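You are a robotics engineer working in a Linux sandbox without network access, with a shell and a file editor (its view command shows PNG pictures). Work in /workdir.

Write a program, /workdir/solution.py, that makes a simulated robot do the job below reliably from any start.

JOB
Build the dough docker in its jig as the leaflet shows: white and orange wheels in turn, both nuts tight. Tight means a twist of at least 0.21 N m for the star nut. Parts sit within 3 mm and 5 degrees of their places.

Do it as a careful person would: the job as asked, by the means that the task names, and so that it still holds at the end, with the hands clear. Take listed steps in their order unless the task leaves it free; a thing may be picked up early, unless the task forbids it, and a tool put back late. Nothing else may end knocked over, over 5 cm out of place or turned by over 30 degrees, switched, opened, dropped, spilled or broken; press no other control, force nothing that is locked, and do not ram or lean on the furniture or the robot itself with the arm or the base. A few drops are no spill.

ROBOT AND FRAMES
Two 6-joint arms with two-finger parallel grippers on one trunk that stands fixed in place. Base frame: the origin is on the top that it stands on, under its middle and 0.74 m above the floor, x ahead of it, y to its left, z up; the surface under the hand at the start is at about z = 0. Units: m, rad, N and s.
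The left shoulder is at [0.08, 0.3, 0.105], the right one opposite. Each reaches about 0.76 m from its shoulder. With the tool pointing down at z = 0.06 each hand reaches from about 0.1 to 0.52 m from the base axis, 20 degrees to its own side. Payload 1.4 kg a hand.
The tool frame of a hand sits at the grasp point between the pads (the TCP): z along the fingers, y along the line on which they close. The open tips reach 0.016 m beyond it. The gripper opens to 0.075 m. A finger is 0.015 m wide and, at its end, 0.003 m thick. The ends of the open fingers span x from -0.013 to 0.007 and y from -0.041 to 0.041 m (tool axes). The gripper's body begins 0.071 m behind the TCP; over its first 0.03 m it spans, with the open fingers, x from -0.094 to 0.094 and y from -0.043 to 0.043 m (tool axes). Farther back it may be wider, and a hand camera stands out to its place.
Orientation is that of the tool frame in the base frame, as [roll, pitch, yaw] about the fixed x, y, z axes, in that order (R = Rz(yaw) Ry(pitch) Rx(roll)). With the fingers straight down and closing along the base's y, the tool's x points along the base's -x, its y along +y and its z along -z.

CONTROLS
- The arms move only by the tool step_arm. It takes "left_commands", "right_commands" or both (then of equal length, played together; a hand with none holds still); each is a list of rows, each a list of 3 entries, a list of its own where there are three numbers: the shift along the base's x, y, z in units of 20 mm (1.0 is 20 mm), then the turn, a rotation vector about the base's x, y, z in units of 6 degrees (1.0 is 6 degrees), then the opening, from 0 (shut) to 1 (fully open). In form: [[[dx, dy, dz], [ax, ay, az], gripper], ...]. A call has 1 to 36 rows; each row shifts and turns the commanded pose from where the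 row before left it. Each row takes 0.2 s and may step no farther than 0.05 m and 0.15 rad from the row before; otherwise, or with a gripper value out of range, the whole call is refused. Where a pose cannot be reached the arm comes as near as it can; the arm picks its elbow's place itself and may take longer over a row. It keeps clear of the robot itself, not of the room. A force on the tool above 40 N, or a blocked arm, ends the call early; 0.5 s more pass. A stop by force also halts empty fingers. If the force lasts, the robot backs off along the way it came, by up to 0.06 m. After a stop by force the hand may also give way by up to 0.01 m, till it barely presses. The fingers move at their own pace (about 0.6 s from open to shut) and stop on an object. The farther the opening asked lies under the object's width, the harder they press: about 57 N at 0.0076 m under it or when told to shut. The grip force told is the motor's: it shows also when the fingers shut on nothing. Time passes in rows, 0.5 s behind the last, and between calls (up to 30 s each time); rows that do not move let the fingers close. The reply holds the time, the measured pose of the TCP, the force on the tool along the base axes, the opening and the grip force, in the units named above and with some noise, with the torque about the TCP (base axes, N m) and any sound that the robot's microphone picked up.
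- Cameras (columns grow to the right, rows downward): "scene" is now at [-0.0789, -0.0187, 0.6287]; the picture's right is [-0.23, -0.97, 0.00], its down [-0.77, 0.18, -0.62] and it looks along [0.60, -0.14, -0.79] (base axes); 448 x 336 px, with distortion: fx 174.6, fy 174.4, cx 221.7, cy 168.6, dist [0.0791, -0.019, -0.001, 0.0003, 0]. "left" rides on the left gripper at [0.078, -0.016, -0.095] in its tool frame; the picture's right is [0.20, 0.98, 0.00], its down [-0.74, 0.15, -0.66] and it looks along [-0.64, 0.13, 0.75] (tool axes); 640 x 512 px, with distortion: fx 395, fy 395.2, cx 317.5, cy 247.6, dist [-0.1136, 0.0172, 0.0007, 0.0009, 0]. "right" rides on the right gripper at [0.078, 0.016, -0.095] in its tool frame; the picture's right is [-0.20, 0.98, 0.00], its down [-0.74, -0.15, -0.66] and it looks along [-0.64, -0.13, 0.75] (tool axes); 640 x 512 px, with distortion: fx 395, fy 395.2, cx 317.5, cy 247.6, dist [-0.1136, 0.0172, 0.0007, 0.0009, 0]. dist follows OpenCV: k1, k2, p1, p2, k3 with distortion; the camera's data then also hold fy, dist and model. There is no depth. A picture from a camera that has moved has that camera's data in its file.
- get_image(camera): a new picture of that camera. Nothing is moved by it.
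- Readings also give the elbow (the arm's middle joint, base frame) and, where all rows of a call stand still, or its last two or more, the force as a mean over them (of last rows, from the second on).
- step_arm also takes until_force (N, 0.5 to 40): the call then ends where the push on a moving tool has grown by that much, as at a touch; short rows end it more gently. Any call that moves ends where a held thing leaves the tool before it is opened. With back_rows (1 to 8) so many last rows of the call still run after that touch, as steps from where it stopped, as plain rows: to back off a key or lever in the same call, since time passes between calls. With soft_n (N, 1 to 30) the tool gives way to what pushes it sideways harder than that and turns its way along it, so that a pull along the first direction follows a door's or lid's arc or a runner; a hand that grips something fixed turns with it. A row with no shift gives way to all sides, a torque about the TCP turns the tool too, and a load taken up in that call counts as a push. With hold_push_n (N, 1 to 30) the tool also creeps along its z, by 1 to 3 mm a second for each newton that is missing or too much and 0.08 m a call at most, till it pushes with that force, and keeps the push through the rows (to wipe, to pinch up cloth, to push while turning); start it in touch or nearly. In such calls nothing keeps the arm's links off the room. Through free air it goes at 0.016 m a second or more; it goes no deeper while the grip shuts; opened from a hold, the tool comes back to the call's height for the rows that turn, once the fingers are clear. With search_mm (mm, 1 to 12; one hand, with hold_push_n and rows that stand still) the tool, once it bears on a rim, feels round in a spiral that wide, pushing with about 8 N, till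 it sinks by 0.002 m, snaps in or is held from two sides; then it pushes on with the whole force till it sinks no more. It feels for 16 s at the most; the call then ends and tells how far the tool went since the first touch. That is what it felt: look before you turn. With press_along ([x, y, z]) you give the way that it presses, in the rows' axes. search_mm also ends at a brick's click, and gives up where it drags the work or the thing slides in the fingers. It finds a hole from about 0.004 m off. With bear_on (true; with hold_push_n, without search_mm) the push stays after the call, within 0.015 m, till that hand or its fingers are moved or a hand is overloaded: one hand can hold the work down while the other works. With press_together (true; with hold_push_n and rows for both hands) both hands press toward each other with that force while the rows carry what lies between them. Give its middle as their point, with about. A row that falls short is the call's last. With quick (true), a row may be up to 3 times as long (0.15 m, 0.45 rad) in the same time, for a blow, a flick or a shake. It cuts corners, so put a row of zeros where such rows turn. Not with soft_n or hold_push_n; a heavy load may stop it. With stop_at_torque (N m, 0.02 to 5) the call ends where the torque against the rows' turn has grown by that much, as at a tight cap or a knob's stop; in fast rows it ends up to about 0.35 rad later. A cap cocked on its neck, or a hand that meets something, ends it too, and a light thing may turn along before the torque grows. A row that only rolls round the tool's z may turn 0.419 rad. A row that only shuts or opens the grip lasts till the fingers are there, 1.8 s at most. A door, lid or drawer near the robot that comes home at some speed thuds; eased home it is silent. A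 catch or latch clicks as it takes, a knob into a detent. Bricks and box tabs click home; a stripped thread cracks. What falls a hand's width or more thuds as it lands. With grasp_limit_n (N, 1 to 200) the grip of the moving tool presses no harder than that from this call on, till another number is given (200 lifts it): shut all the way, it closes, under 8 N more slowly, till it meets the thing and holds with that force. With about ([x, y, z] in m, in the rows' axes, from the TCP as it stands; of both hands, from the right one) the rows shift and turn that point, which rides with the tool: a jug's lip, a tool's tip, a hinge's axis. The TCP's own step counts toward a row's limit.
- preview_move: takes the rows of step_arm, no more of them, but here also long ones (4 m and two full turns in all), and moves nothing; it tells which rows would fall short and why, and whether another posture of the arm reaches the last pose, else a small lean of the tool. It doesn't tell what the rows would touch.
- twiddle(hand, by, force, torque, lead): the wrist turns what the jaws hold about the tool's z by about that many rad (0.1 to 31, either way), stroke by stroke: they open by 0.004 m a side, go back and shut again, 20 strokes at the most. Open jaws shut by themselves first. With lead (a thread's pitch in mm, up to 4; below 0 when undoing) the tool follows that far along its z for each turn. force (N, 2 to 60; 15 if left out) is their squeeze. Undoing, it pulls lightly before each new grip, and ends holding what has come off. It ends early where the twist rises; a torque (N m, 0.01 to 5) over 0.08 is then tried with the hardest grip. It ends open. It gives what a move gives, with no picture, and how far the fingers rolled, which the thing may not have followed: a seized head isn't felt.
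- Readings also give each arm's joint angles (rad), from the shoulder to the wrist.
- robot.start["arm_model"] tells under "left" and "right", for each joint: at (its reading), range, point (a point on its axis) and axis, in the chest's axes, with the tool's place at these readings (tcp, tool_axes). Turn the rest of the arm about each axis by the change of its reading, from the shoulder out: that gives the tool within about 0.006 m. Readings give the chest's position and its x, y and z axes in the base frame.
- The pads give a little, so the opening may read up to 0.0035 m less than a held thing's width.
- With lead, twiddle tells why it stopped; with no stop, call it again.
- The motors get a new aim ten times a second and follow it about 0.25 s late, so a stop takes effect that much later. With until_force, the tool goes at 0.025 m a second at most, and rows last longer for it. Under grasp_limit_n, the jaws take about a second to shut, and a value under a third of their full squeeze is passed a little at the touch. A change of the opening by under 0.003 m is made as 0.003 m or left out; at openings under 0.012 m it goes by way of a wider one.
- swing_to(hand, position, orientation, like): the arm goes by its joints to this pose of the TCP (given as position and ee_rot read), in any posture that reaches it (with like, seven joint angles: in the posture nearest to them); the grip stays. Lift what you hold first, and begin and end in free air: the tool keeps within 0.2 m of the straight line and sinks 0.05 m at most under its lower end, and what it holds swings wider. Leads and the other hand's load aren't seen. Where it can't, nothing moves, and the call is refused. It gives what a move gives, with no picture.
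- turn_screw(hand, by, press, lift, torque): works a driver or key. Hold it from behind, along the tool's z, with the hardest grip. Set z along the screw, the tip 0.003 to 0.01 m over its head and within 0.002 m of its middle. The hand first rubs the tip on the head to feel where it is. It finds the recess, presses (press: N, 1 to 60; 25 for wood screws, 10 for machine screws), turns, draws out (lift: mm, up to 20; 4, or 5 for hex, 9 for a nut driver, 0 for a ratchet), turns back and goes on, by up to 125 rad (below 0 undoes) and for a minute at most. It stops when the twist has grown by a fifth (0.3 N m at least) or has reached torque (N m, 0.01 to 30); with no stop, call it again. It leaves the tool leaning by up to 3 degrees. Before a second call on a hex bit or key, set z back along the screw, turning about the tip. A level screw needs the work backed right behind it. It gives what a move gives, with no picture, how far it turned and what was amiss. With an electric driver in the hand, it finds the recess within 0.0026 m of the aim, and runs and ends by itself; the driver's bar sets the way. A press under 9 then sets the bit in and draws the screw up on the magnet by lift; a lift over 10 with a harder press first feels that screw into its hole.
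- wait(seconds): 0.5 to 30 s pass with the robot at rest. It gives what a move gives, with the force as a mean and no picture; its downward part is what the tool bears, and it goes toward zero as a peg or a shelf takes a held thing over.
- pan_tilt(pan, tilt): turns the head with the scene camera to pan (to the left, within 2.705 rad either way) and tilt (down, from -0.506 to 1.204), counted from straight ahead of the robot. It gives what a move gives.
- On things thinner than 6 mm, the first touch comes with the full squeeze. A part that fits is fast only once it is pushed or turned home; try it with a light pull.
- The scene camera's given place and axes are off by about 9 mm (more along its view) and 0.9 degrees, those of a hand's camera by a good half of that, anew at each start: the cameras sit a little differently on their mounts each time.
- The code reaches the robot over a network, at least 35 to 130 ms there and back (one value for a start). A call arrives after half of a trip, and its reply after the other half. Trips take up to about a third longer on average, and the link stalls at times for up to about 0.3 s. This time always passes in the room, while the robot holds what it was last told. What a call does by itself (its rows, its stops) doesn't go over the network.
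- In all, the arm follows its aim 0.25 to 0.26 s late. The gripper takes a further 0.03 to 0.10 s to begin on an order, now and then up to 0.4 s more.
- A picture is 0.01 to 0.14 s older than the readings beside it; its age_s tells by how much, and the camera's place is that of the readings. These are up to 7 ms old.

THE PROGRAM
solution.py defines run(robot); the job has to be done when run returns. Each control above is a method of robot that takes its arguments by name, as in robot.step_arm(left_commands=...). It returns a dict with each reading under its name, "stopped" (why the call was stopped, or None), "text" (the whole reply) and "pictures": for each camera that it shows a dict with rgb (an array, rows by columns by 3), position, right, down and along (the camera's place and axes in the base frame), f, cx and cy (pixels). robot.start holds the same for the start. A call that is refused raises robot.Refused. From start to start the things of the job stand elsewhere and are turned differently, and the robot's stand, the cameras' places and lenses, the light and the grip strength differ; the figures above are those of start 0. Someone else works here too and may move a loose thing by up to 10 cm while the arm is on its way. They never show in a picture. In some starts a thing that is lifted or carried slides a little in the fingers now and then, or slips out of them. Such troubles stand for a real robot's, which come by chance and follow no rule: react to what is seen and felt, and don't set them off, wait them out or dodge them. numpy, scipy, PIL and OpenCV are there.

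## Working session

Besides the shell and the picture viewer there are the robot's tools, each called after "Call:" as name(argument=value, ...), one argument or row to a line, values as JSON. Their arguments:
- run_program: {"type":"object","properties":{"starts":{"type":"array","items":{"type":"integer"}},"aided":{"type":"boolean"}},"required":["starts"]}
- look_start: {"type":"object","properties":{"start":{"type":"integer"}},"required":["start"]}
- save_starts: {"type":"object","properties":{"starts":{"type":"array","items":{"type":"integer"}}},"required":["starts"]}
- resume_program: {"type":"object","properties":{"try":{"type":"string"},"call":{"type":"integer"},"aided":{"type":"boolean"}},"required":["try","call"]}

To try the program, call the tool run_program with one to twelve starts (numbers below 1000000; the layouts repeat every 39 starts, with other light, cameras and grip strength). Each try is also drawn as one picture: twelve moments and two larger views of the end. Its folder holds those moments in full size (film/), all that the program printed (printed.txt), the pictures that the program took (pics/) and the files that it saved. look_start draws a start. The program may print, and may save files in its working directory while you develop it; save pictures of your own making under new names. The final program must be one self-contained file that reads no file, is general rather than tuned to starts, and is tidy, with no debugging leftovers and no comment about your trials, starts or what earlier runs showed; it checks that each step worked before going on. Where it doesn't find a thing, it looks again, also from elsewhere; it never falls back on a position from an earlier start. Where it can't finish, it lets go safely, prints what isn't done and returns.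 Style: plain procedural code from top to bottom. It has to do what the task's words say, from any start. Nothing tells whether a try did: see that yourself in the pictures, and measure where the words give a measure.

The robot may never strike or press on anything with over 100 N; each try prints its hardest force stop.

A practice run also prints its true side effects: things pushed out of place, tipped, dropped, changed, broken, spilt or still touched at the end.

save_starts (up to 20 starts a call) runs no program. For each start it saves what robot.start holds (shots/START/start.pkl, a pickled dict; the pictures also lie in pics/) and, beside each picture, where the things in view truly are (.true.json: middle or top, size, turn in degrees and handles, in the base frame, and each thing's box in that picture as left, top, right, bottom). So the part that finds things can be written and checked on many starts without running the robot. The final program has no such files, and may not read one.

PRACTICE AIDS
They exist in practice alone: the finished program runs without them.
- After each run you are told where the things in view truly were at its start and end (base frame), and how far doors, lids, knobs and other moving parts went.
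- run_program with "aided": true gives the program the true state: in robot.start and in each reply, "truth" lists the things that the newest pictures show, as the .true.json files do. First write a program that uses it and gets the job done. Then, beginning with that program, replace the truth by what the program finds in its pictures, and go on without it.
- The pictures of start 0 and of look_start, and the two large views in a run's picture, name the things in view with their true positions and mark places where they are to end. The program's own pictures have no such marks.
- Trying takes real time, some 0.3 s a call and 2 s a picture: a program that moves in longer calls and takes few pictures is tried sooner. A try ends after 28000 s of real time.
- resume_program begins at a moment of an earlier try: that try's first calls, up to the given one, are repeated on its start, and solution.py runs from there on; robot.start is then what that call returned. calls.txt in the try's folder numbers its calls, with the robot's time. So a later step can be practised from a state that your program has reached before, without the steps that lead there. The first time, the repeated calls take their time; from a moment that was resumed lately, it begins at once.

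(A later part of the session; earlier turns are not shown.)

```bash
cd /workdir; cat src/a_kin.py src/b_shapes.py src/c_motion.py
```

```text
from itertools import combinations

import numpy as np
import cv2
from scipy.spatial import ConvexHull
from scipy.spatial.transform import Rotation

DEG = np.pi / 180
X, Y, Z = np.eye(3)
HANDS = ("left", "right")

# ---------------------------------------------------------------- kinematics
# Joint angles are counted about +z, +y, +y, +y, +z, +x from the pose in which the upper arm
# stands upright and the tool points ahead. A pose is a 4 x 4 matrix, lengths are in metres.

BASE = {"left": np.array([0.06, 0.3, 0.0]), "right": np.array([0.06, -0.3, 0.0])}
SIGNS = {"left": np.array([-1, 1, 1, 1, 1, -1]), "right": np.array([1, 1, 1, 1, -1, 1])}
AXES = np.array([Z, Y, Y, Y, Z, X])
LINKS = np.array([[0, 0, 0], [0.02, 0, 0.105], [0, 0, 0.264], [0.245, 0, 0.06], [0.074, 0, 0], [0, 0, 0]])
WRIST = np.array([-0.044, 0, -0.1663])
TOOL_AT_ZERO = np.array([-Z, Y, X]).T
LOW = np.array([-2.58, -1.536, -1.535, -1.536, -1.535, -2.059])
HIGH = np.array([2.58, 2.059, 1.483, 1.536, 1.535, 2.059])
# How an arm differs from its readings. Rows: joint offsets, flex per N m, play toward the side of the load,
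# shift and turn of the camera, the same of the foot. Calibration starts from what is usual for this type of arm.
ERROR_UNITS = np.array([[DEG] * 6] * 3 + [[0.001] * 3 + [DEG] * 3] * 2)
USUAL_ERRORS = ERROR_UNITS * [[0, 0.33, 0, 0, 0, 0], [0, -0.04, -0.06, -0.3, -0.22, -0.2], [0, -0.07, 0, -0.1, -0.21, -0.05],
                              [0, 0, 0, 0, 0, 0], [0, 0, -1.4, 0, -1.14, 0]]
ERROR_SPREAD = ERROR_UNITS * [[0.6, 0.5, 0.5, 2, 2, 2], [0.01, 0.015, 0.03, 0.08, 0.1, 0.1], [0.03] * 6,
                              [4, 4, 4, 0.4, 0.4, 0.4], [9, 3, 1.2, 0.2, 0.45, 0.01]]
ERRORS = {hand: USUAL_ERRORS.copy() for hand in HANDS}


def turn(axis, angle):
    """Rotation matrices about a unit axis, for one angle or an array of them."""
    k = np.cross(np.eye(3), axis)
    angle = np.asarray(angle, float)[..., None, None]
    return np.eye(3) + np.sin(angle) * k + (1 - np.cos(angle)) * (k @ k)


def pose(position=(0, 0, 0), rotation=np.eye(3)):
    position, rotation = np.asarray(position, float), np.asarray(rotation, float)
    out = np.zeros(np.broadcast_shapes(position.shape[:-1], rotation.shape[:-2]) + (4, 4))
    out[..., :3, :3], out[..., :3, 3], out[..., 3, 3] = rotation, position, 1
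    return out


def inverse(t):
    back = np.swapaxes(t[..., :3, :3], -1, -2)
    return pose(-(back @ t[..., :3, 3:])[..., 0], back)


def apply(t, points):
    return np.asarray(points, float) @ np.swapaxes(t[..., :3, :3], -1, -2) + t[..., None, :3, 3].reshape(
        t.shape[:-2] + (1,) * (np.ndim(points) > 1) + (3,))


def rotvec(rotation):
    return Rotation.from_matrix(rotation).as_rotvec()


def rotmat(vector):
    return Rotation.from_rotvec(vector).as_matrix()


def nudged(t, step):
    """A pose shifted and turned in its own axes by the six numbers of `step`."""
    return t @ pose(step[:3], rotmat(step[3:]))


def difference(t, other):
    between = inverse(t) @ other
    return np.concatenate([between[..., :3, 3], rotvec(between[..., :3, :3])], -1)


def gap(t, other):
    """The level distance between two poses."""
    return np.linalg.norm(t[..., :2, 3] - other[..., :2, 3], axis=-1)


def foot(hand, as_read):
    """Where an arm stands: truly, or as the robot's readings take it."""
    return pose(BASE[hand]) if as_read else nudged(pose(BASE[hand]), ERRORS[hand][4])


def chain(hand, q, as_read=False):
    """Tool pose, joint places and joint axes for joint angles of shape (..., 6)."""
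    q, base = np.asarray(q, float), foot(hand, as_read)
    rotation, place, places, axes = base[:3, :3], base[:3, 3] + np.zeros(q.shape[:-1] + (3,)), [], []
    for i in range(6):
        place = place + rotation @ LINKS[i]
        rotation = rotation @ turn(AXES[i], q[..., i])
        places.append(place)
        axes.append(rotation @ AXES[i])
    rotation = rotation @ TOOL_AT_ZERO
    return pose(place - rotation @ WRIST, rotation), np.stack(places, -2), np.stack(axes, -2)


def forward(hand, q, as_read=False):
    return chain(hand, q, as_read)[0]


def backward(hand, tool, as_read=False):
    """Joint angles (elbow up) for tool poses; NaN where the arm is too short."""
    tool = inverse(foot(hand, as_read)) @ tool
    wrist = tool[..., :3, 3] + tool[..., :3, :3] @ WRIST
    q1 = np.arctan2(wrist[..., 1], wrist[..., 0])
    m = turn(Z, -q1) @ tool[..., :3, :3] @ TOOL_AT_ZERO.T
    pitch = np.arctan2(-m[..., 2, 0], m[..., 0, 0])
    q5 = np.arcsin(np.clip(m[..., 1, 0], -1, 1))
    q6 = np.arctan2(-m[..., 1, 2], m[..., 1, 1])
    ahead = np.hypot(wrist[..., 0], wrist[..., 1]) - LINKS[1, 0] - LINKS[4, 0] * np.cos(pitch)
    up = wrist[..., 2] - LINKS[1, 2] + LINKS[4, 0] * np.sin(pitch)
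    upper, fore = LINKS[2, 2], np.linalg.norm(LINKS[3])
    cosine = (ahead ** 2 + up ** 2 - upper ** 2 - fore ** 2) / (2 * upper * fore)
    bend = np.arccos(np.where(np.abs(cosine) < 1, cosine, np.nan))
    q2 = np.arctan2(ahead, up) - np.arctan2(fore * np.sin(bend), upper + fore * np.cos(bend))
    q3 = bend - np.arctan2(LINKS[3, 0], LINKS[3, 2])
    return np.stack([q1, q2, q3, pitch - q2 - q3, q5, q6], -1)


def joint_margin(hand, q):
    """How far the joints are from their stops, from a straight elbow and from a wrist with two axes in line."""
    motors = q - ERRORS[hand][0]
    margins = [(motors - LOW).min(-1), (HIGH - motors).min(-1), (q[..., 2] + 1.2) / 2, 1.35 - np.abs(motors[..., 4])]
    return np.nan_to_num(np.min(margins, axis=0), nan=-9)


def read_pose(reply, hand):
    return pose(reply[hand + "_position"], Rotation.from_euler("xyz", reply[hand + "_ee_rot"]).as_matrix())


def read_joints(reply, hand):
    return SIGNS[hand] * (np.delete(reply[hand + "_joint angles"], 2) - [0, 0, np.pi / 2, 0, np.pi / 2, 0])


# ---------------------------------------------------------------- shapes of the things
# A shape is a union of convex solids, each given by its corners in millimetres. It holds their
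# planes, points along their edges (for fitting to pictures) and points on their skin.

def box(xs, ys, zs):
    return np.array([(x, y, z) for x in xs for y in ys for z in zs], float)


def lathe(*profile, sides=24):
    """Corners of a round solid about z from (radius, height) pairs."""
    angle = np.arange(sides) * 2 * np.pi / sides
    around = np.c_[np.cos(angle), np.sin(angle), 0 * angle] * (1 + 3.6 / sides ** 2)
    return np.vstack([radius * around + height * Z for radius, height in profile])


def along_x(corners, height):
    return corners[:, [2, 0, 1]] + height * Z


def edge_points(a, b, normal, other_normal, spacing):
    """Rows of point, direction, both face normals and whether the edge is sharp."""
    length = np.linalg.norm(b - a)
    n = max(1, round(length / spacing))
    return [np.r_[a + (b - a) * (i + 0.5) / n, (b - a) / length, normal, other_normal, abs(normal @ other_normal) < 0.5]
            for i in range(n)]


def shape(*solids, holes=(), spacing=3.0):
    """`holes` are further outlines on faces that look up. One that is given several times counts for more in a fit."""
    planes, edges, skin = [], [], []
    for corners in solids:
        hull = ConvexHull(corners)
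        planes.append(np.unique(hull.equations.round(6), axis=0))
        for face, (triangle, neighbours) in enumerate(zip(corners[hull.simplices], hull.neighbors)):
            normal = hull.equations[face, :3]
            for k, other in enumerate(neighbours):
                if other > face and normal @ hull.equations[other, :3] < 0.9999:
                    edges += edge_points(*np.delete(triangle, k, 0), normal, hull.equations[other, :3], spacing)
            n = int(np.ptp(triangle, axis=0).max() / 3) + 1
            i, j = np.tril_indices(n + 1)
            skin.append(np.c_[n - i, i - j, j] @ triangle / n)
    for outline in holes:
        for a, b in zip(outline, np.roll(outline, 1, 0)):
            edges += edge_points(a, b, Z, Z, 3.0)
    edges, corners = np.array(edges), np.vstack(solids) / 1000
    edges[:, 12] += (edges[:, 6:9] == edges[:, 9:12]).all(1)
    edges[:, :3] /= 1000
    return {"planes": np.vstack(planes) * [1, 1, 1, 0.001], "starts": np.cumsum([0] + [len(p) for p in planes[:-1]]),
            "edges": edges, "skin": thinned(np.vstack([corners, np.vstack(skin) / 1000]), 0.003),
            "solids": [solid / 1000 for solid in solids],
            "middle": (corners.min(0) + corners.max(0)) / 2, "half": np.ptp(corners, axis=0) / 2}


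def thinned(points, spacing):
    return points[np.sort(np.unique((points / spacing).round(), axis=0, return_index=True)[1])]


def square(x, z, side):
    return np.array([[-1, -1, 0], [1, -1, 0], [1, 1, 0], [-1, 1, 0]]) * side / 2 + [x, 0, z]


def star(radius, z):
    angle = np.arange(36) * 10 * DEG
    return np.c_[np.cos(angle), np.sin(angle), 0 * angle] * (radius - 0.85 * np.cos(6 * angle))[:, None] + z * Z


def finger_slabs(side, width):
    """One finger in the tool frame, from its tip up."""
    # z, far edge in x, pad and back in y
    levels = [(14.75, -5.2, 0.13, 2.8), (1.1, -17.5, 0.12, 5.3), (-12.4, -29.8, 0.96, 7.6), (-36, -51, 2.36, 17.4),
              (-60, -85, 5, 25)]
    cuts = [(np.array([(5.7, pad, z), (5.7, back, z), (far, pad, z), (far, pad + 2.8, z)]) + width / 2 * Y) * [1, side, 1]
            for z, far, pad, back in levels]
    return [np.vstack(pair) for pair in zip(cuts, cuts[1:])]


POCKETS = (-0.0585, -0.0035)
SHAPES = {
    "jig": shape(box((-98.3, 98.3), (-47.9, 47.9), (0, 17.4)), box((73.2, 88.8), (-19.7, 19.7), (17, 70)),
                 box((73.2, 88.8), (-19.7, -12.5), (69, 89.6)), box((73.2, 88.8), (12.5, 19.7), (69, 89.6)),
                 holes=[square(1000 * x, 17.4, 15.1) for x in POCKETS]
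                 + [lathe((3.9, 18.8), sides=10) + [x, y, 0] for x in (-85.5, 85.5) for y in (-36.05, 36.05)], spacing=5),
    "rack": shape(box((-85, 85), (-34, 34), (0, 24)), holes=[square(x, 24, 17.4) for x in (-60, -15)], spacing=5),
    "bolt": shape(box((-7, 7), (-7, 7), (0, 8)), lathe((4, 8), (4, 135.2), sides=16),
                  lathe((3.9, 135.2), (3.9, 149), (3, 150), sides=16), holes=[square(0, 8, 14)] * 4, spacing=7),
    "thread": shape(lathe((3.9, 135.2), (3.9, 149), (3, 150), sides=16), holes=[lathe((3, 150), sides=16)], spacing=1.5),
    "side arm": shape(box((-40.9, 40.9), (-11.95, 11.95), (0, 8)),
                      holes=[lathe((4.6, 8), sides=12) + [x, 0, 0] for x in (-27.5, 27.5)]),
    "wheel": shape(lathe((14.2, 0), (15, 0.8), (15, 21.2), (14.2, 22)),
                   *[along_x(lathe((2.75, 14), (1.35, 27.7), (0.6, 28.5), sides=8), 11) @ turn(Z, i * 36 * DEG).T
                     for i in range(10)], holes=[lathe((5.7, 22), sides=12)]),
    "handle": shape(lathe((8.8, 0), (8.8, 112)), along_x(lathe((6.4, 8), (6.4, 31), sides=16), 56),
                    along_x(lathe((6.4, 29.5), (10.8, 42), (10.8, 115), (7.3, 120.5), sides=16), 56)),
    "nut": shape(np.vstack([star(15.13, 6.5), star(15.13, 14.8), star(14, 16)]), lathe((8, 0), (8, 7.5), sides=12),
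                 holes=[lathe((3.9, 16), sides=10)]),
}
FINGERS = {side: shape(*finger_slabs(side, 0)) for side in (-1, 1)}
PALM = shape(box((-94, 10), (-50, 50), (-100, -59)), spacing=8)


def gripper(width):
    """The gripper's shapes with their poses in the tool frame."""
    return [(FINGERS[side], pose(side * width / 2 * Y)) for side in (-1, 1)] + [(PALM, np.eye(4))]


def distance_to(model, points):
    """Signed distance (a slight underestimate near corners) of points given in the shape's frame."""
    heights = points @ model["planes"][:, :3].T + model["planes"][:, 3]
    return np.maximum.reduceat(heights, model["starts"], -1).min(-1)


def hidden(model, eye, points, margin):
    """Which points the shape, grown by the margin, hides from the eye."""
    at_eye = model["planes"][:, :3] @ eye + model["planes"][:, 3] - margin
    at_point = points @ model["planes"][:, :3].T + model["planes"][:, 3] - margin
    crossing = at_eye / (at_eye - at_point + 1e-12)
    enter = np.where(at_eye > 0, np.where(at_point > 0, 2, crossing), 0)
    leave = np.where((at_eye <= 0) & (at_point > 0), crossing, 1)
    return (np.maximum.reduceat(enter, model["starts"], 1) < np.minimum.reduceat(leave, model["starts"], 1)).any(1)


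# ---------------------------------------------------------------- moving the soft arms
# A link stands at motor angle + offset + flex and play under gravity + backlash. A motor stops short of
# its command by a friction lag, which is learned for both directions and fed forward.

ARM = {hand: {"slack": np.zeros(6), "lag": np.zeros((2, 6)), "grip": 1.0, "held": None, "tones": []} for hand in HANDS}
BACKLASH = np.array([0.16, 0.05, 0.02, 0.03, 0.04, 0.04]) * DEG
FRICTION = np.array([0.46, 0.5, 0.5, 1.2, 0.92, 0.75]) * DEG
STIFFNESS = np.array([80, 80, 80, 10, 10, 10])  # N m per rad


def gravity_torque(hand, q):
    tool, places, axes = chain(hand, q)
    masses = ((0.9, 1, places[..., 2, :]), (0.7, 2, places[..., 3, :]), (0.6, 3, places[..., 4, :]),
              (0.8, 5, apply(tool, [-0.03, 0, -0.1])))
    return sum(9.8 * mass * (np.arange(6) <= last) * np.cross(axes, where[..., None, :] - places)[..., 2]
               for mass, last, where in masses)


def error_causes(hand, q):
    """The factors of the first three rows of an arm's errors."""
    torque = gravity_torque(hand, q)
    return np.stack([np.ones_like(torque), torque, np.tanh(torque / 0.15)], -2)


def link_errors(hand, q, slack):
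    return (ERRORS[hand][:3] * error_causes(hand, q)).sum(-2) + BACKLASH * slack


def friction_lag(hand, q, way):
    """How far commands must lead joints that move this way (+1, -1 or 0)."""
    load = gravity_torque(hand, q) * [0, 1, 1, 0, 0, 0] * DEG
    return way * (FRICTION + 0.105 * np.abs(load) + np.where(way > 0, *ARM[hand]["lag"])) + 0.03 * load


def joints(hand):
    """The links' true angles now."""
    arm = ARM[hand]
    return arm["motors"] + link_errors(hand, arm["motors"], arm["slack"])


def tool_pose(hand):
    return forward(hand, joints(hand))


def follow_motors(arm, motors):
    arm["slack"] = np.clip(arm["slack"] - (motors - arm["motors"]) / BACKLASH, -1, 1)
    arm["motors"] = motors


def take_readings(reply):
    for hand, arm in ARM.items():
        motors = backward(hand, read_pose(reply, hand), as_read=True)
        if not np.abs(motors - read_joints(reply, hand)).max() < DEG:
            motors = read_joints(reply, hand)
        arm.setdefault("motors", motors)
        follow_motors(arm, motors)
        arm["width"] = reply[hand + "_width"]
        arm["reply"] = reply


def reset_command(robot, hand):
    """Sets the commanded pose to where the hand is, since it drifts from the sum of the rows."""
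    arm, reply = ARM[hand], ARM[hand]["reply"]
    try:
        take_readings(robot.swing_to(hand=hand, position=reply[hand + "_position"], orientation=reply[hand + "_ee_rot"],
                                     like=reply[hand + "_joint angles"]))
        arm["command"] = read_pose(reply, hand)
    except robot.Refused:
        print("refused swing")  # DEV
        arm.setdefault("command", read_pose(reply, hand))


def play(robot, hand, commands):
    """Sends joint commands as rows. False if the robot cut them short."""
    arm, rows = ARM[hand], []
    for goal in forward(hand, np.clip(commands, LOW + 0.002, HIGH - 0.002), as_read=True):
        shift = goal[:3, 3] - arm["command"][:3, 3]
        spin = rotvec(goal[:3, :3] @ arm["command"][:3, :3].T)
        n = int(max(np.linalg.norm(shift) / 0.049, np.linalg.norm(spin) / 0.148)) + 1
        rows += [[(shift / n / 0.02).tolist(), (spin / n / (6 * DEG)).tolist(), float(arm["grip"])]] * n
        arm["command"] = goal
    for first in range(0, len(rows), 36):
        reply = robot.step_arm(**{hand + "_commands": rows[first:first + 36]})
        if reply["stopped"] or "out of reach" in reply["text"]:
            print("cut short:", reply["text"][:300], reply["text"][-300:])  # DEV
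            take_readings(reply)
            del arm["command"]
            reset_command(robot, hand)
            return False
    arm["reply"] = reply
    return True


def follow(robot, hand, path, free=False, boost=0.0, torque=0.0):
    """Takes the links through a path of true joint angles, one per row. A move in `free` air teaches the lag."""
    arm = ARM[hand]
    path, start, before = np.atleast_2d(path), joints(hand), arm["motors"]
    way, rest = np.zeros_like(path), start.copy()
    for i, q in enumerate(path):
        moves = np.abs(q - rest) > 0.06 * DEG
        way[i] = np.where(moves, np.sign(q - rest), way[i - 1] if i else 0)
        rest[moves] = q[moves]
    motors = path - link_errors(hand, path - ERRORS[hand][0], np.where(way, -way, arm["slack"]))
    commands = motors + friction_lag(hand, motors, way) + boost * way + torque / STIFFNESS
    if not play(robot, hand, np.vstack([commands[0] - (path[0] - start), commands, commands[-1]])):
        return False
    for passed in motors[:-2]:
        follow_motors(arm, passed)
    take_readings(arm["reply"])
    short = (motors[-1] - arm["motors"]) * way[-1] + boost
    moved = (arm["motors"] - before) * way[-1] > 0.3 * DEG
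    arm["lag"] += 0.15 * free * moved * np.clip(short, -0.5 * DEG, 0.5 * DEG) * [way[-1] > 0, way[-1] < 0]
    return True


def joint_line(hand, start, goal, speed=0.035):
    """An eased straight line in joint space, with at most `speed` metres a row."""
    tools = forward(hand, np.linspace(start, goal, 9))
    length = max(np.linalg.norm(np.diff(tools[:, :3, 3], axis=0), axis=1).sum(), 0.3 * np.abs(goal - start).max())
    n = int(1.5 * length / speed) + 2
    share = np.linspace(0, 1, n + 1)[1:, None]
    return start + (goal - start) * share ** 2 * (3 - 2 * share)


def straight_line(hand, goal, speed, start=None):
    """Joint angles along a straight line of the tool, with at most `speed` metres a row."""
    start = tool_pose(hand) if start is None else start
    shift, spin = goal[:3, 3] - start[:3, 3], rotvec(goal[:3, :3] @ start[:3, :3].T)
    n = int(max(np.linalg.norm(shift), 0.15 * np.linalg.norm(spin)) / speed) + 1
    share = np.linspace(0, 1, n + 1)[1:, None]
    return backward(hand, pose(start[:3, 3] + share * shift, rotmat(share * spin) @ start[:3, :3]))


def slide(robot, hand, goal, speed=0.008, free=False):
    path = straight_line(hand, goal, speed)
    return np.isfinite(path).all() and follow(robot, hand, path, free)


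def press(robot, hand, goal, point, force, speed=0.002):
    """Like slide, while a point of the hand bears on something with this force."""
    path = straight_line(hand, goal, speed)
    tools, places, axes = chain(hand, path)
    torque = np.cross(axes, apply(tools, point)[:, None] - places) @ force
    return np.isfinite(path).all() and follow(robot, hand, path, torque=torque)


def sink(robot, hand, point, depth):
    """Lowers a point of the hand by about a depth, in such a way that what stops it is pressed straight down."""
    q = joints(hand)
    tool, places, axes = chain(hand, q)
    slopes = np.cross(axes, apply(tool, point) - places)[:, 2]
    step = slopes / STIFFNESS
    return follow(robot, hand, q - np.outer([0.5, 1], step * depth / (slopes @ step)))


def lift(robot, hand, height):
    """Raises the hand: straight up as far as the arm can, and from there by the shoulder."""
    tool = tool_pose(hand)
    line = straight_line(hand, pose(height * Z) @ tool, 0.008)
    able = int(np.cumprod(joint_margin(hand, line) > 0.02).sum())
    path = np.vstack([joints(hand), line[:able]])
    step = height / len(line) / max(np.linalg.norm((tool[:3, 3] - BASE[hand])[:2]) - 0.02, 0.15)
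    arc = path[-1] - np.outer(np.arange(1, len(line) - able + 1), step * np.eye(6)[1])
    return follow(robot, hand, np.vstack([path[1:], arc]), free=able == len(line))


def settle(robot, hand, goal, point=(0, 0, 0.012), tolerance=(0.6, 0.6, 0.8), tries=8):
    """Brings a point of the hand to where it is at the goal pose, to within so many millimetres.

    A sticking joint cannot make a tiny step, so each try moves only the joints that help most,
    and a wrist joint takes a run-up.
    """
    weights = np.r_[1000 / np.array(tolerance), [1 / (0.8 * DEG)] * 3]
    boosts = np.zeros((2, 6))
    reset_command(robot, hand)
    for attempt in range(tries + 1):
        q = joints(hand)
        tool, places, axes = chain(hand, q)
        here = apply(tool, point)
        miss = weights * np.r_[apply(goal, point) - here, rotvec(goal[:3, :3] @ tool[:3, :3].T)]
        if not 1.5 < miss @ miss < 1000 or attempt == tries:
            return miss @ miss < 6
        slopes = weights[:, None] * np.c_[np.cross(axes, here - places), axes].T
        best = (np.inf, None)
        for choice in range(1, 64):
            used = choice >> np.arange(6) & 1
            step = np.linalg.lstsq(slopes * used, miss, rcond=None)[0] * used
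            step[:3] = np.sign(step[:3]) * np.maximum(np.abs(step[:3]), 0.22 * DEG)
            cost = ((miss - slopes @ step) ** 2).sum() + ((slopes * used * 0.1 * DEG) ** 2).sum()
            best = min(best, (cost, step), key=lambda option: option[0])
        step = best[1] * min(1, 3 * DEG / (np.abs(best[1]).max() + 1e-9))
        run_up = np.sign(step) * (np.abs(step) < 0.35 * DEG) * (np.arange(6) > 2) * 0.6 * DEG
        path = [q + step - run_up] * 3 * int(run_up.any()) + [q + step - run_up / 2, q + step]
        if not follow(robot, hand, path, True, np.where(step > 0, *boosts)):
            return False
        short = (q + step - joints(hand)) * np.sign(step)
        boosts += 0.6 * np.clip(short, -0.3 * DEG, 0.3 * DEG) * [step > 0, step < 0]


def set_grip(robot, hand, width, force=200):
    """Opens the jaws to a width, or shuts them with at most this force."""
    ARM[hand]["grip"] = min(width / 0.075, 1.0)
    rows = {hand + "_commands": [[[0, 0, 0], [0, 0, 0], float(ARM[hand]["grip"])]]}
    take_readings(robot.step_arm(grasp_limit_n=force, **rows))
    return ARM[hand]["width"]
```

```bash
cd /workdir; cat src/d_vision.py src/e_calib.py
```

```text
# ---------------------------------------------------------------- seeing

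MOUNT = {"left": pose([0.0778, -0.0161, -0.0946], turn(Z, 78.3 * DEG) @ turn(X, -41.03 * DEG)),
         "right": pose([0.0779, 0.0161, -0.0952], turn(Z, 101.7 * DEG) @ turn(X, -41.03 * DEG))}
# Colours relative to the table's, as logarithms of red / green, green / blue and green.
COLOURS = {"table": [(0, 0, 0.2), (0, 0, -0.1), (0, 0.05, -0.45)], "white": [(-0.14, -0.26, 0.2), (-0.14, -0.26, -0.15)],
           "orange": [(0.44, 0.43, -0.5)], "blue": [(-0.58, -0.8, -0.55)],
           "black": [(-0.15, -0.3, -0.8), (-0.15, -0.3, -1.3)], "brown": [(0.1, -0.17, -0.9)], "wood": [(0.14, 0.1, -0.3)]}
PREPARED = {}


def mount(hand):
    return nudged(MOUNT[hand], ERRORS[hand][3])


def place_view(view):
    hand = view["hand"]
    view["tool"] = forward(hand, view["motors"] + link_errors(hand, view["motors"], view["slack"]))
    view["camera"] = view["tool"] @ mount(hand)


def to_pixels(view, points):
    """Pixels of points given in the base frame; far outside the picture if they are out of sight."""
    local = apply(inverse(view["camera"]), points)
    depth = np.maximum(local[:, 2], 1e-4)
    x, y = local[:, 0] / depth, local[:, 1] / depth
    r = np.minimum(x * x + y * y, 3)
    k1, k2, p1, p2 = view["dist"][:4]
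    scale = 1 + k1 * r + k2 * r * r
    return np.c_[x * scale + 2 * p1 * x * y + p2 * (r + 2 * x * x),
                 y * scale + p1 * (r + 2 * y * y) + 2 * p2 * x * y] * view["lens"][[0, 1], [0, 1]] + view["lens"][:2, 2]


def on_level(view, pixels, height):
    """Where the rays through pixels meet a level plane; NaN above the horizon."""
    flat = cv2.undistortPoints(np.array(pixels, float).reshape(-1, 1, 2), view["lens"], view["dist"])[:, 0]
    rays = np.c_[flat, np.ones(len(flat))] @ view["camera"][:3, :3].T
    reach = (height - view["camera"][2, 3]) / rays[:, 2]
    return view["camera"][:3, 3] + rays * np.where(reach > 0, reach, np.nan)[:, None]


def in_picture(pixels, border=4):
    return ((pixels > border) & (pixels < np.array([639, 511]) - border)).all(1)


def tones_of(view):
    smooth = np.log(cv2.GaussianBlur(np.asarray(view["rgb"], np.float32), (0, 0), 1.14) + 3)
    return np.dstack([smooth[..., 0] - smooth[..., 1], smooth[..., 1] - smooth[..., 2], smooth[..., 1]])


def table_tone(view):
    """The colour that the table has in most pictures of this view's camera."""
    return np.median(ARM[view["hand"]]["tones"], axis=0).astype(np.float32)


def make_view(hand, picture):
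    arm = ARM[hand]
    camera = pose(picture["position"], Rotation.from_matrix(
        np.array([picture["right"], picture["down"], picture["along"]]).T).as_matrix())
    view = {"hand": hand, "motors": backward(hand, camera @ inverse(MOUNT[hand]), as_read=True), "rgb": picture["rgb"],
            "slack": arm["slack"].copy(), "width": arm["width"], "dist": np.array(picture["dist"], float), "sightings": [],
            "lens": np.array([[picture["f"], 0, picture["cx"]], [0, picture["fy"], picture["cy"]], [0, 0, 1]])}
    place_view(view)
    sample = tones_of(view)[::4, ::4].reshape(-1, 3)
    woody = sample[(sample[:, 0] + sample[:, 1] > 0.3) & (sample[:, 1] > 0.18) & (sample[:, 1] < 0.75)]
    woody = woody[woody[:, 2] >= np.median(woody[:, 2]) - 0.15] if len(woody) else sample
    if len(woody) > 2500 or not arm["tones"]:
        arm["tones"].append(np.median(woody, axis=0))
    return view


def prepared(view):
    """A view's picture evened out for brightness, and how clear its edges are for eight directions of their normal."""
    if PREPARED.get("view") is not view:
        image = np.sqrt((cv2.GaussianBlur(np.asarray(view["rgb"], np.float32), (0, 0), 0.7) + 3) / np.exp(table_tone(view)[2]))
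        dx, dy = (cv2.Sobel(cv2.GaussianBlur(image, (0, 0), 1.0), -1, *order) / 8 for order in ((1, 0), (0, 1)))
        xx, xy, yy = (dx * dx).sum(2), (dx * dy).sum(2), (dy * dy).sum(2)
        maps = []
        for angle in np.arange(8) * np.pi / 8:
            c, s = np.cos(angle, dtype=np.float32), np.sin(angle, dtype=np.float32)
            across = c * c * xx + 2 * c * s * xy + s * s * yy
            maps.append(np.maximum(3 * across - 2 * (xx + yy), 0) / (xx + yy + np.float32(0.02 ** 2)))
        PREPARED.update(view=view, image=image, edges=np.array(maps))
    return PREPARED


def unhidden(view, model, where, points, blockers):
    """Which points of a shape at a pose are in sight of the camera."""
    eye = view["camera"][:3, 3]
    world = apply(where, points)
    keep = in_picture(to_pixels(view, world))
    for other, place, margin in [(model, where, -0.0003)] + [(*blocker, 0.0012) for blocker in blockers]:
        back = inverse(place)
        keep[keep] = ~hidden(other, apply(back, eye), apply(back, world[keep]), margin)
    return keep


def visible_edges(view, model, where, blockers):
    """The edge points that show in a view. Their last column tells which of them lie on the outline."""
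    edges = model["edges"]
    rays = apply(inverse(where), view["camera"][:3, 3]) - edges[:, :3]
    rays /= np.linalg.norm(rays, axis=1)[:, None]
    one, other = (rays * edges[:, 6:9]).sum(1), (rays * edges[:, 9:12]).sum(1)
    drawn = (one * other < 0) | (edges[:, 12] > 0) & (np.minimum(one, other) > 0.2)
    edges = np.c_[edges, one * other < 0][drawn & (np.abs((rays * edges[:, 3:6]).sum(1)) < 0.95)]
    return edges[unhidden(view, model, where, edges[:, :3], blockers)]


def edge_pixels(view, where, edges):
    """Pixels and outward normals of edge points. Blur draws an outline in by a fifth of a pixel."""
    pixels, along, outward = (to_pixels(view, apply(where, edges[:, :3] + 1e-4 * step))
                              for step in (0, edges[:, 3:6], edges[:, 6:9] + edges[:, 9:12]))
    normals = (along - pixels)[:, ::-1] * [-1, 1] / np.linalg.norm(along - pixels, axis=1)[:, None]
    normals[((outward - pixels) * normals).sum(1) < 0] *= -1
    return pixels - 0.2 * normals * edges[:, -1:], normals


def nearest_edges(view, pixels, normals, reach):
    """Offset along each normal to the likeliest edge in the picture, and that edge's clearness (0 to 1)."""
    offsets = np.arange(-np.ceil(2 * reach) - 1, np.ceil(2 * reach) + 1.1, 0.5)
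    line = pixels[:, None] + offsets[:, None] * normals[:, None]
    image = prepared(view)["image"]
    profile = sum(cv2.remap(image, (line + side * normals[:, None, ::-1] * [-1, 1]).astype(np.float32), None,
                            cv2.INTER_LINEAR, borderMode=cv2.BORDER_REPLICATE) for side in (-1, 0, 1)) / 3
    slope = np.linalg.norm(profile[:, 2:] - profile[:, :-2], axis=2)
    left, middle, right = slope[:, :-2], slope[:, 1:-1], slope[:, 2:]
    peak = offsets[2:-2] + 0.25 * (left - right) / np.minimum(left - 2 * middle + right, -1e-9)
    clear = np.where((middle >= left) & (middle >= right), middle ** 2 / (middle ** 2 + 0.035 ** 2), 0)
    pick = np.arange(len(pixels)), (clear * np.sqrt(middle) * np.exp(-0.5 * (peak / reach) ** 2)).argmax(1)
    return np.where(clear[pick] > 0, peak[pick], 0), clear[pick]


def refine(view, model, where, expected, spread, blockers=(), reach=3.0, swell=0.0):
    """Fits a shape's edges to the picture. The columns of `spread` are ways in which it may be off the expected pose.

    The whole outline may seem swollen or shrunk by about `swell` pixels.
    """
    prior = np.linalg.inv(spread @ spread.T)
    for reach in np.geomspace(reach, 0.9, 7):
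        edges = visible_edges(view, model, where, blockers)
        if len(edges) < 12:
            return None
        pixels, normals = edge_pixels(view, where, edges)
        offsets, clear = nearest_edges(view, pixels, normals, reach)
        moves = [np.tile(axis, (len(edges), 1)) for axis in np.eye(3)] + [np.cross(a, edges[:, :3]) for a in np.eye(3)]
        moved = np.array([to_pixels(view, apply(where, edges[:, :3] + 1e-5 * move)) for move in [0] + moves])
        slopes = ((moved[1:] - moved[0]) * normals).sum(2).T / 1e-5
        trust = clear * np.where(edges[:, 2] < 0.0005, 0.15, 1) / 0.7 ** 2
        misses, swelling = offsets, swell * edges[:, -1]
        for _ in range(3):
            weights = trust / (1 + (misses / (0.7 * reach)) ** 2) ** 2
            shared = weights * swelling / (1 + weights @ swelling ** 2)
            weighted = weights[:, None] * (slopes - np.outer(swelling, shared @ slopes))
            information, pull = weighted.T @ slopes, weighted.T @ offsets
            step = np.linalg.solve(information + prior, pull + prior @ difference(where, expected))
            misses = offsets - slopes @ step
            misses -= swelling * (shared @ misses)
        where = nudged(where, step)
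    return {"pose": where, "information": information, "pull": pull - information @ step, "count": len(edges),
            "debug": (pixels, normals, misses, clear, edges), "slopes": slopes,  # DEV
            "score": np.mean(clear * (np.abs(misses) < 1.0))}


def colour_map(view, colour):
    if "colours" not in view:
        tones = tones_of(view) - table_tone(view)
        gaps = [np.min([((tones - np.float32(c)) ** 2) @ np.float32([1, 1, 0.12]) for c in shades], axis=0)
                for shades in COLOURS.values()]
        view["colours"] = np.argmin(gaps, axis=0).astype(np.uint8)
    return (view["colours"] == list(COLOURS).index(colour)).astype(np.float32)


def silhouette(view, placed):
    """The pixels that shapes at their poses cover."""
    mask = np.zeros((512, 640), np.uint8)
    for model, where in placed:
        for corners in model["solids"]:
            outline = np.clip(to_pixels(view, apply(where, corners)), -5000, 5000)
            cv2.fillConvexPoly(mask, cv2.convexHull(outline.round().astype(np.int32)), 1)
    return mask


def colour_share(view, model, where, colour, blockers=()):
    """How much of what surely shows a shape at this pose has the colour."""
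    points = model["skin"][unhidden(view, model, where, model["skin"], blockers)]
    u, v = to_pixels(view, apply(where, points)).round().astype(int).T
    shown = colour_map(view, colour)[v, u][cv2.erode(silhouette(view, [(model, where)]), np.ones((7, 7)))[v, u] > 0]
    return shown.sum() / (len(shown) + 2)


def search(view, model, guess, radius, yaws=(0,), colour=None, blockers=()):
    """The pose near a guess, shifted level and turned about the vertical, that matches the picture best."""
    centre = apply(guess, model["skin"].mean(0))
    spot = to_pixels(view, centre[None])
    reach = int(min(radius * view["lens"][0, 0] / np.linalg.norm(centre - view["camera"][:3, 3]), 70)) + 1
    maps = prepared(view)["edges"]
    if colour:
        maps = maps * (0.3 + 0.7 * cv2.dilate(colour_map(view, colour), np.ones((5, 5))))
    maps = np.pad(maps, ((0, 0), (reach, reach), (reach, reach)))
    best = (0, None)
    for yaw in yaws:
        where = pose(centre) @ pose(rotation=turn(Z, yaw)) @ pose(-centre) @ guess
        edges = visible_edges(view, model, where, blockers)
        if len(edges) < 12:
            continue
        pixels, normals = edge_pixels(view, where, edges[::1 + len(edges) // 150])
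        bins = np.round(np.arctan2(normals[:, 1], normals[:, 0]) * 8 / np.pi).astype(int) % 8
        votes = sum(maps[b, v:v + 2 * reach + 1, u:u + 2 * reach + 1] for b, (u, v) in zip(bins, pixels.round().astype(int)))
        votes = cv2.GaussianBlur(votes, (0, 0), 0.8) / (len(pixels) + 10)
        _, score, _, shift = cv2.minMaxLoc(votes)
        if score > best[0]:
            rays = on_level(view, np.vstack([spot, spot + shift - reach]), centre[2])
            best = (score, pose(rays[1] - rays[0]) @ where)
    return best[1] if best[1] is not None and np.isfinite(best[1]).all() else None


def blobs(view, mask, height, least, most):
    """Middles (at a height) of the patches in a mask that are between `least` and `most` square millimetres big."""
    _, _, stats, middles = cv2.connectedComponentsWithStats(mask.astype(np.uint8))
    found = []
    for area, spot in zip(stats[1:, 4], on_level(view, middles, height)[1:]):
        size = area * (1000 * np.linalg.norm(spot - view["camera"][:3, 3]) / view["lens"][0, 0]) ** 2
        if least < size < most and 0 < spot[0] < 0.68 and abs(spot[1]) < 0.9:
            found.append(spot)
    return found


# For each kind: middle height, apparent size (mm2), yaws to try (degrees), search radius.
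LOOKS = {"jig": (0.02, 17000, range(-45, 46, 3), 0.06), "rack": (0.02, 11000, range(-45, 46, 3), 0.06),
         "side arm": (0.006, 1900, range(-90, 90, 6), 0.015), "wheel": (0.014, 1100, range(0, 36, 6), 0.008),
         "nut": (0.012, 750, range(0, 60, 15), 0.006)}
KINDS = (("wheel", "white"), ("wheel", "orange"), ("side arm", "blue"), ("nut", "black"))


def standing(sink, lean):
    """How far a thing on the table may lie from a first guess."""
    return np.diag([0.02, 0.02, sink, lean, lean, 0.3])


def fit_near(view, kind, colour, guess, radius, yaws, spread, blockers=()):
    """The fitted thing near a guess, or None if the picture does not bear it out."""
    model = SHAPES[kind]
    where = search(view, model, guess, radius, yaws, colour, blockers)
    fit = None if where is None else refine(view, model, where, where, spread, blockers, 3 + 250 * min(spread[2, 2], 0.02))
    if fit and fit["score"] > 0.5 and colour_share(view, model, fit["pose"], colour, blockers) > 0.5:
        return dict(fit, kind=kind, colour=colour)
    return None


def detect(view, kind, colour, spread, blockers=()):
    """All things of a kind that stand on the table in this view."""
    height, size, yaws, radius = LOOKS[kind]
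    middle = SHAPES[kind]["skin"].mean(0) * [1, 1, 0]
    mask = cv2.morphologyEx(colour_map(view, colour), cv2.MORPH_OPEN, np.ones((5, 5)))
    fits = [fit_near(view, kind, colour, pose(spot * [1, 1, 0] - middle), radius, np.array(yaws) * DEG, spread, blockers)
            for spot in blobs(view, mask, height, 0.4 * size, 2.2 * size)]
    return [fit for fit in fits if fit]


# ---------------------------------------------------------------- calibrating arms and cameras
# Every sighting of the jig or of a part that lies on the table tells something about the
# arms' errors. All of them are solved together with the jig's place by least squares.

VIEWS = []
WORLD = {"jig": None, "things": [], "hands": [], "places": [], "missed": [],
         "wall": np.full(200, 0.44), "bare": np.zeros((200, 80), bool)}
VIEW_SPREAD = np.array([0.09, 0.02, 0.02, 0.04, 0.04, 0.04]) * DEG  # of the joints, from one view to the next


def add_sighting(view, fit):
    """Keeps a fit as a measurement in the camera's frame. Of a part, only its height and lean are known."""
    covariance = np.linalg.inv(fit["information"] + np.eye(6))
    ray = np.r_[apply(inverse(fit["pose"]), view["camera"][:3, 3]), 0, 0, 0]
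    doubt = np.array([0.3, 0.3, 0.25, 1.5, 1.5, 0.7] if fit["kind"] == "jig" else [1e3, 1e3, 0.25, 15, 15, 1e3]) / 1000
    doubt = np.diag(doubt ** 2) + np.outer(ray, ray) * 0.002 ** 2 * (fit["kind"] != "jig")
    view["sightings"].append({"of jig": fit["kind"] == "jig", "seen": inverse(view["camera"]) @ fit["pose"],
                              "offset": covariance @ fit["pull"],
                              "whiten": np.linalg.cholesky(np.linalg.inv(covariance + doubt)).T})
    if not any(view is other for other in VIEWS):
        VIEWS.append(view)


def levelled(where, height=0.0):
    return pose([*where[:2, 3], height], turn(Z, np.arctan2(where[1, 0], where[0, 0])))


def effect(where, axes, pivots):
    """How turning about these axes moves a thing, as columns of six numbers in its own axes."""
    return np.c_[np.cross(axes, where[:3, 3] - pivots) @ where[:3, :3], axes @ where[:3, :3]].T


def effect_of_nudge(where, frame):
    return np.c_[np.r_[where[:3, :3].T @ frame[:3, :3], np.zeros((3, 3))], effect(where, frame[:3, :3].T, frame[:3, 3])]


def weighed(slope, values):
    """Whitened values, less the part that the joints' scatter explains."""
    wobble = slope[:, :6] * VIEW_SPREAD
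    return np.linalg.solve(np.eye(len(slope)) + wobble @ wobble.T, values)


def view_equations(view, tolerance):
    """Misfits of a view's sightings and their slopes: by its arm's 30 errors, then by the jig's x, y and yaw.

    A sighting counts for less as its squared misfit passes the tolerance.
    """
    hand, misfits, slopes = view["hand"], [], []
    place_view(view)
    _, places, axes = chain(hand, backward(hand, view["tool"]))
    for sighting in view["sightings"]:
        seen, whiten = view["camera"] @ sighting["seen"], sighting["whiten"]
        misfit = whiten @ (difference(seen, WORLD["jig"] if sighting["of jig"] else levelled(seen)) - sighting["offset"])
        slope = whiten @ np.hstack([effect(seen, axes, places) * cause for cause in error_causes(hand, view["motors"])]
                                   + [effect_of_nudge(seen, frame) for frame in (view["camera"], pose(BASE[hand]))]
                                   + [-np.eye(6)[:, [0, 1, 5]] * sighting["of jig"]])
        trust = 1 / np.sqrt(1 + misfit @ weighed(slope, misfit) / tolerance)
        sighting["surprise"] = misfit @ weighed(slope, misfit)  # DEV
        misfits.append(trust * misfit)
        slopes.append(trust * slope)
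    return np.concatenate(misfits), np.vstack(slopes)


def calibrate(rounds=2, tolerance=25.0):
    for _ in range(rounds):
        stiffness = np.r_[ERROR_SPREAD.ravel(), ERROR_SPREAD.ravel(), 1, 1, 1] ** -2.0
        normal = np.diag(stiffness)
        pull = stiffness * np.r_[np.ravel([USUAL_ERRORS - ERRORS[hand] for hand in HANDS]), 0, 0, 0]
        for view in filter(lambda view: view["sightings"], VIEWS):
            misfit, slope = view_equations(view, tolerance)
            columns = np.r_[np.arange(30) + 30 * HANDS.index(view["hand"]), 60:63]
            normal[np.ix_(columns, columns)] += slope.T @ weighed(slope, slope)
            pull[columns] += slope.T @ weighed(slope, misfit)
        step = np.linalg.solve(normal, pull)
        for i, hand in enumerate(HANDS):
            ERRORS[hand] += step[30 * i:30 * i + 30].reshape(5, 6)
        if WORLD["jig"] is not None:
            WORLD["jig"] = nudged(WORLD["jig"], np.r_[step[60:62], 0, 0, 0, step[62]])
    WORLD["normal"] = normal  # DEV
    for view in VIEWS:
        place_view(view)
```

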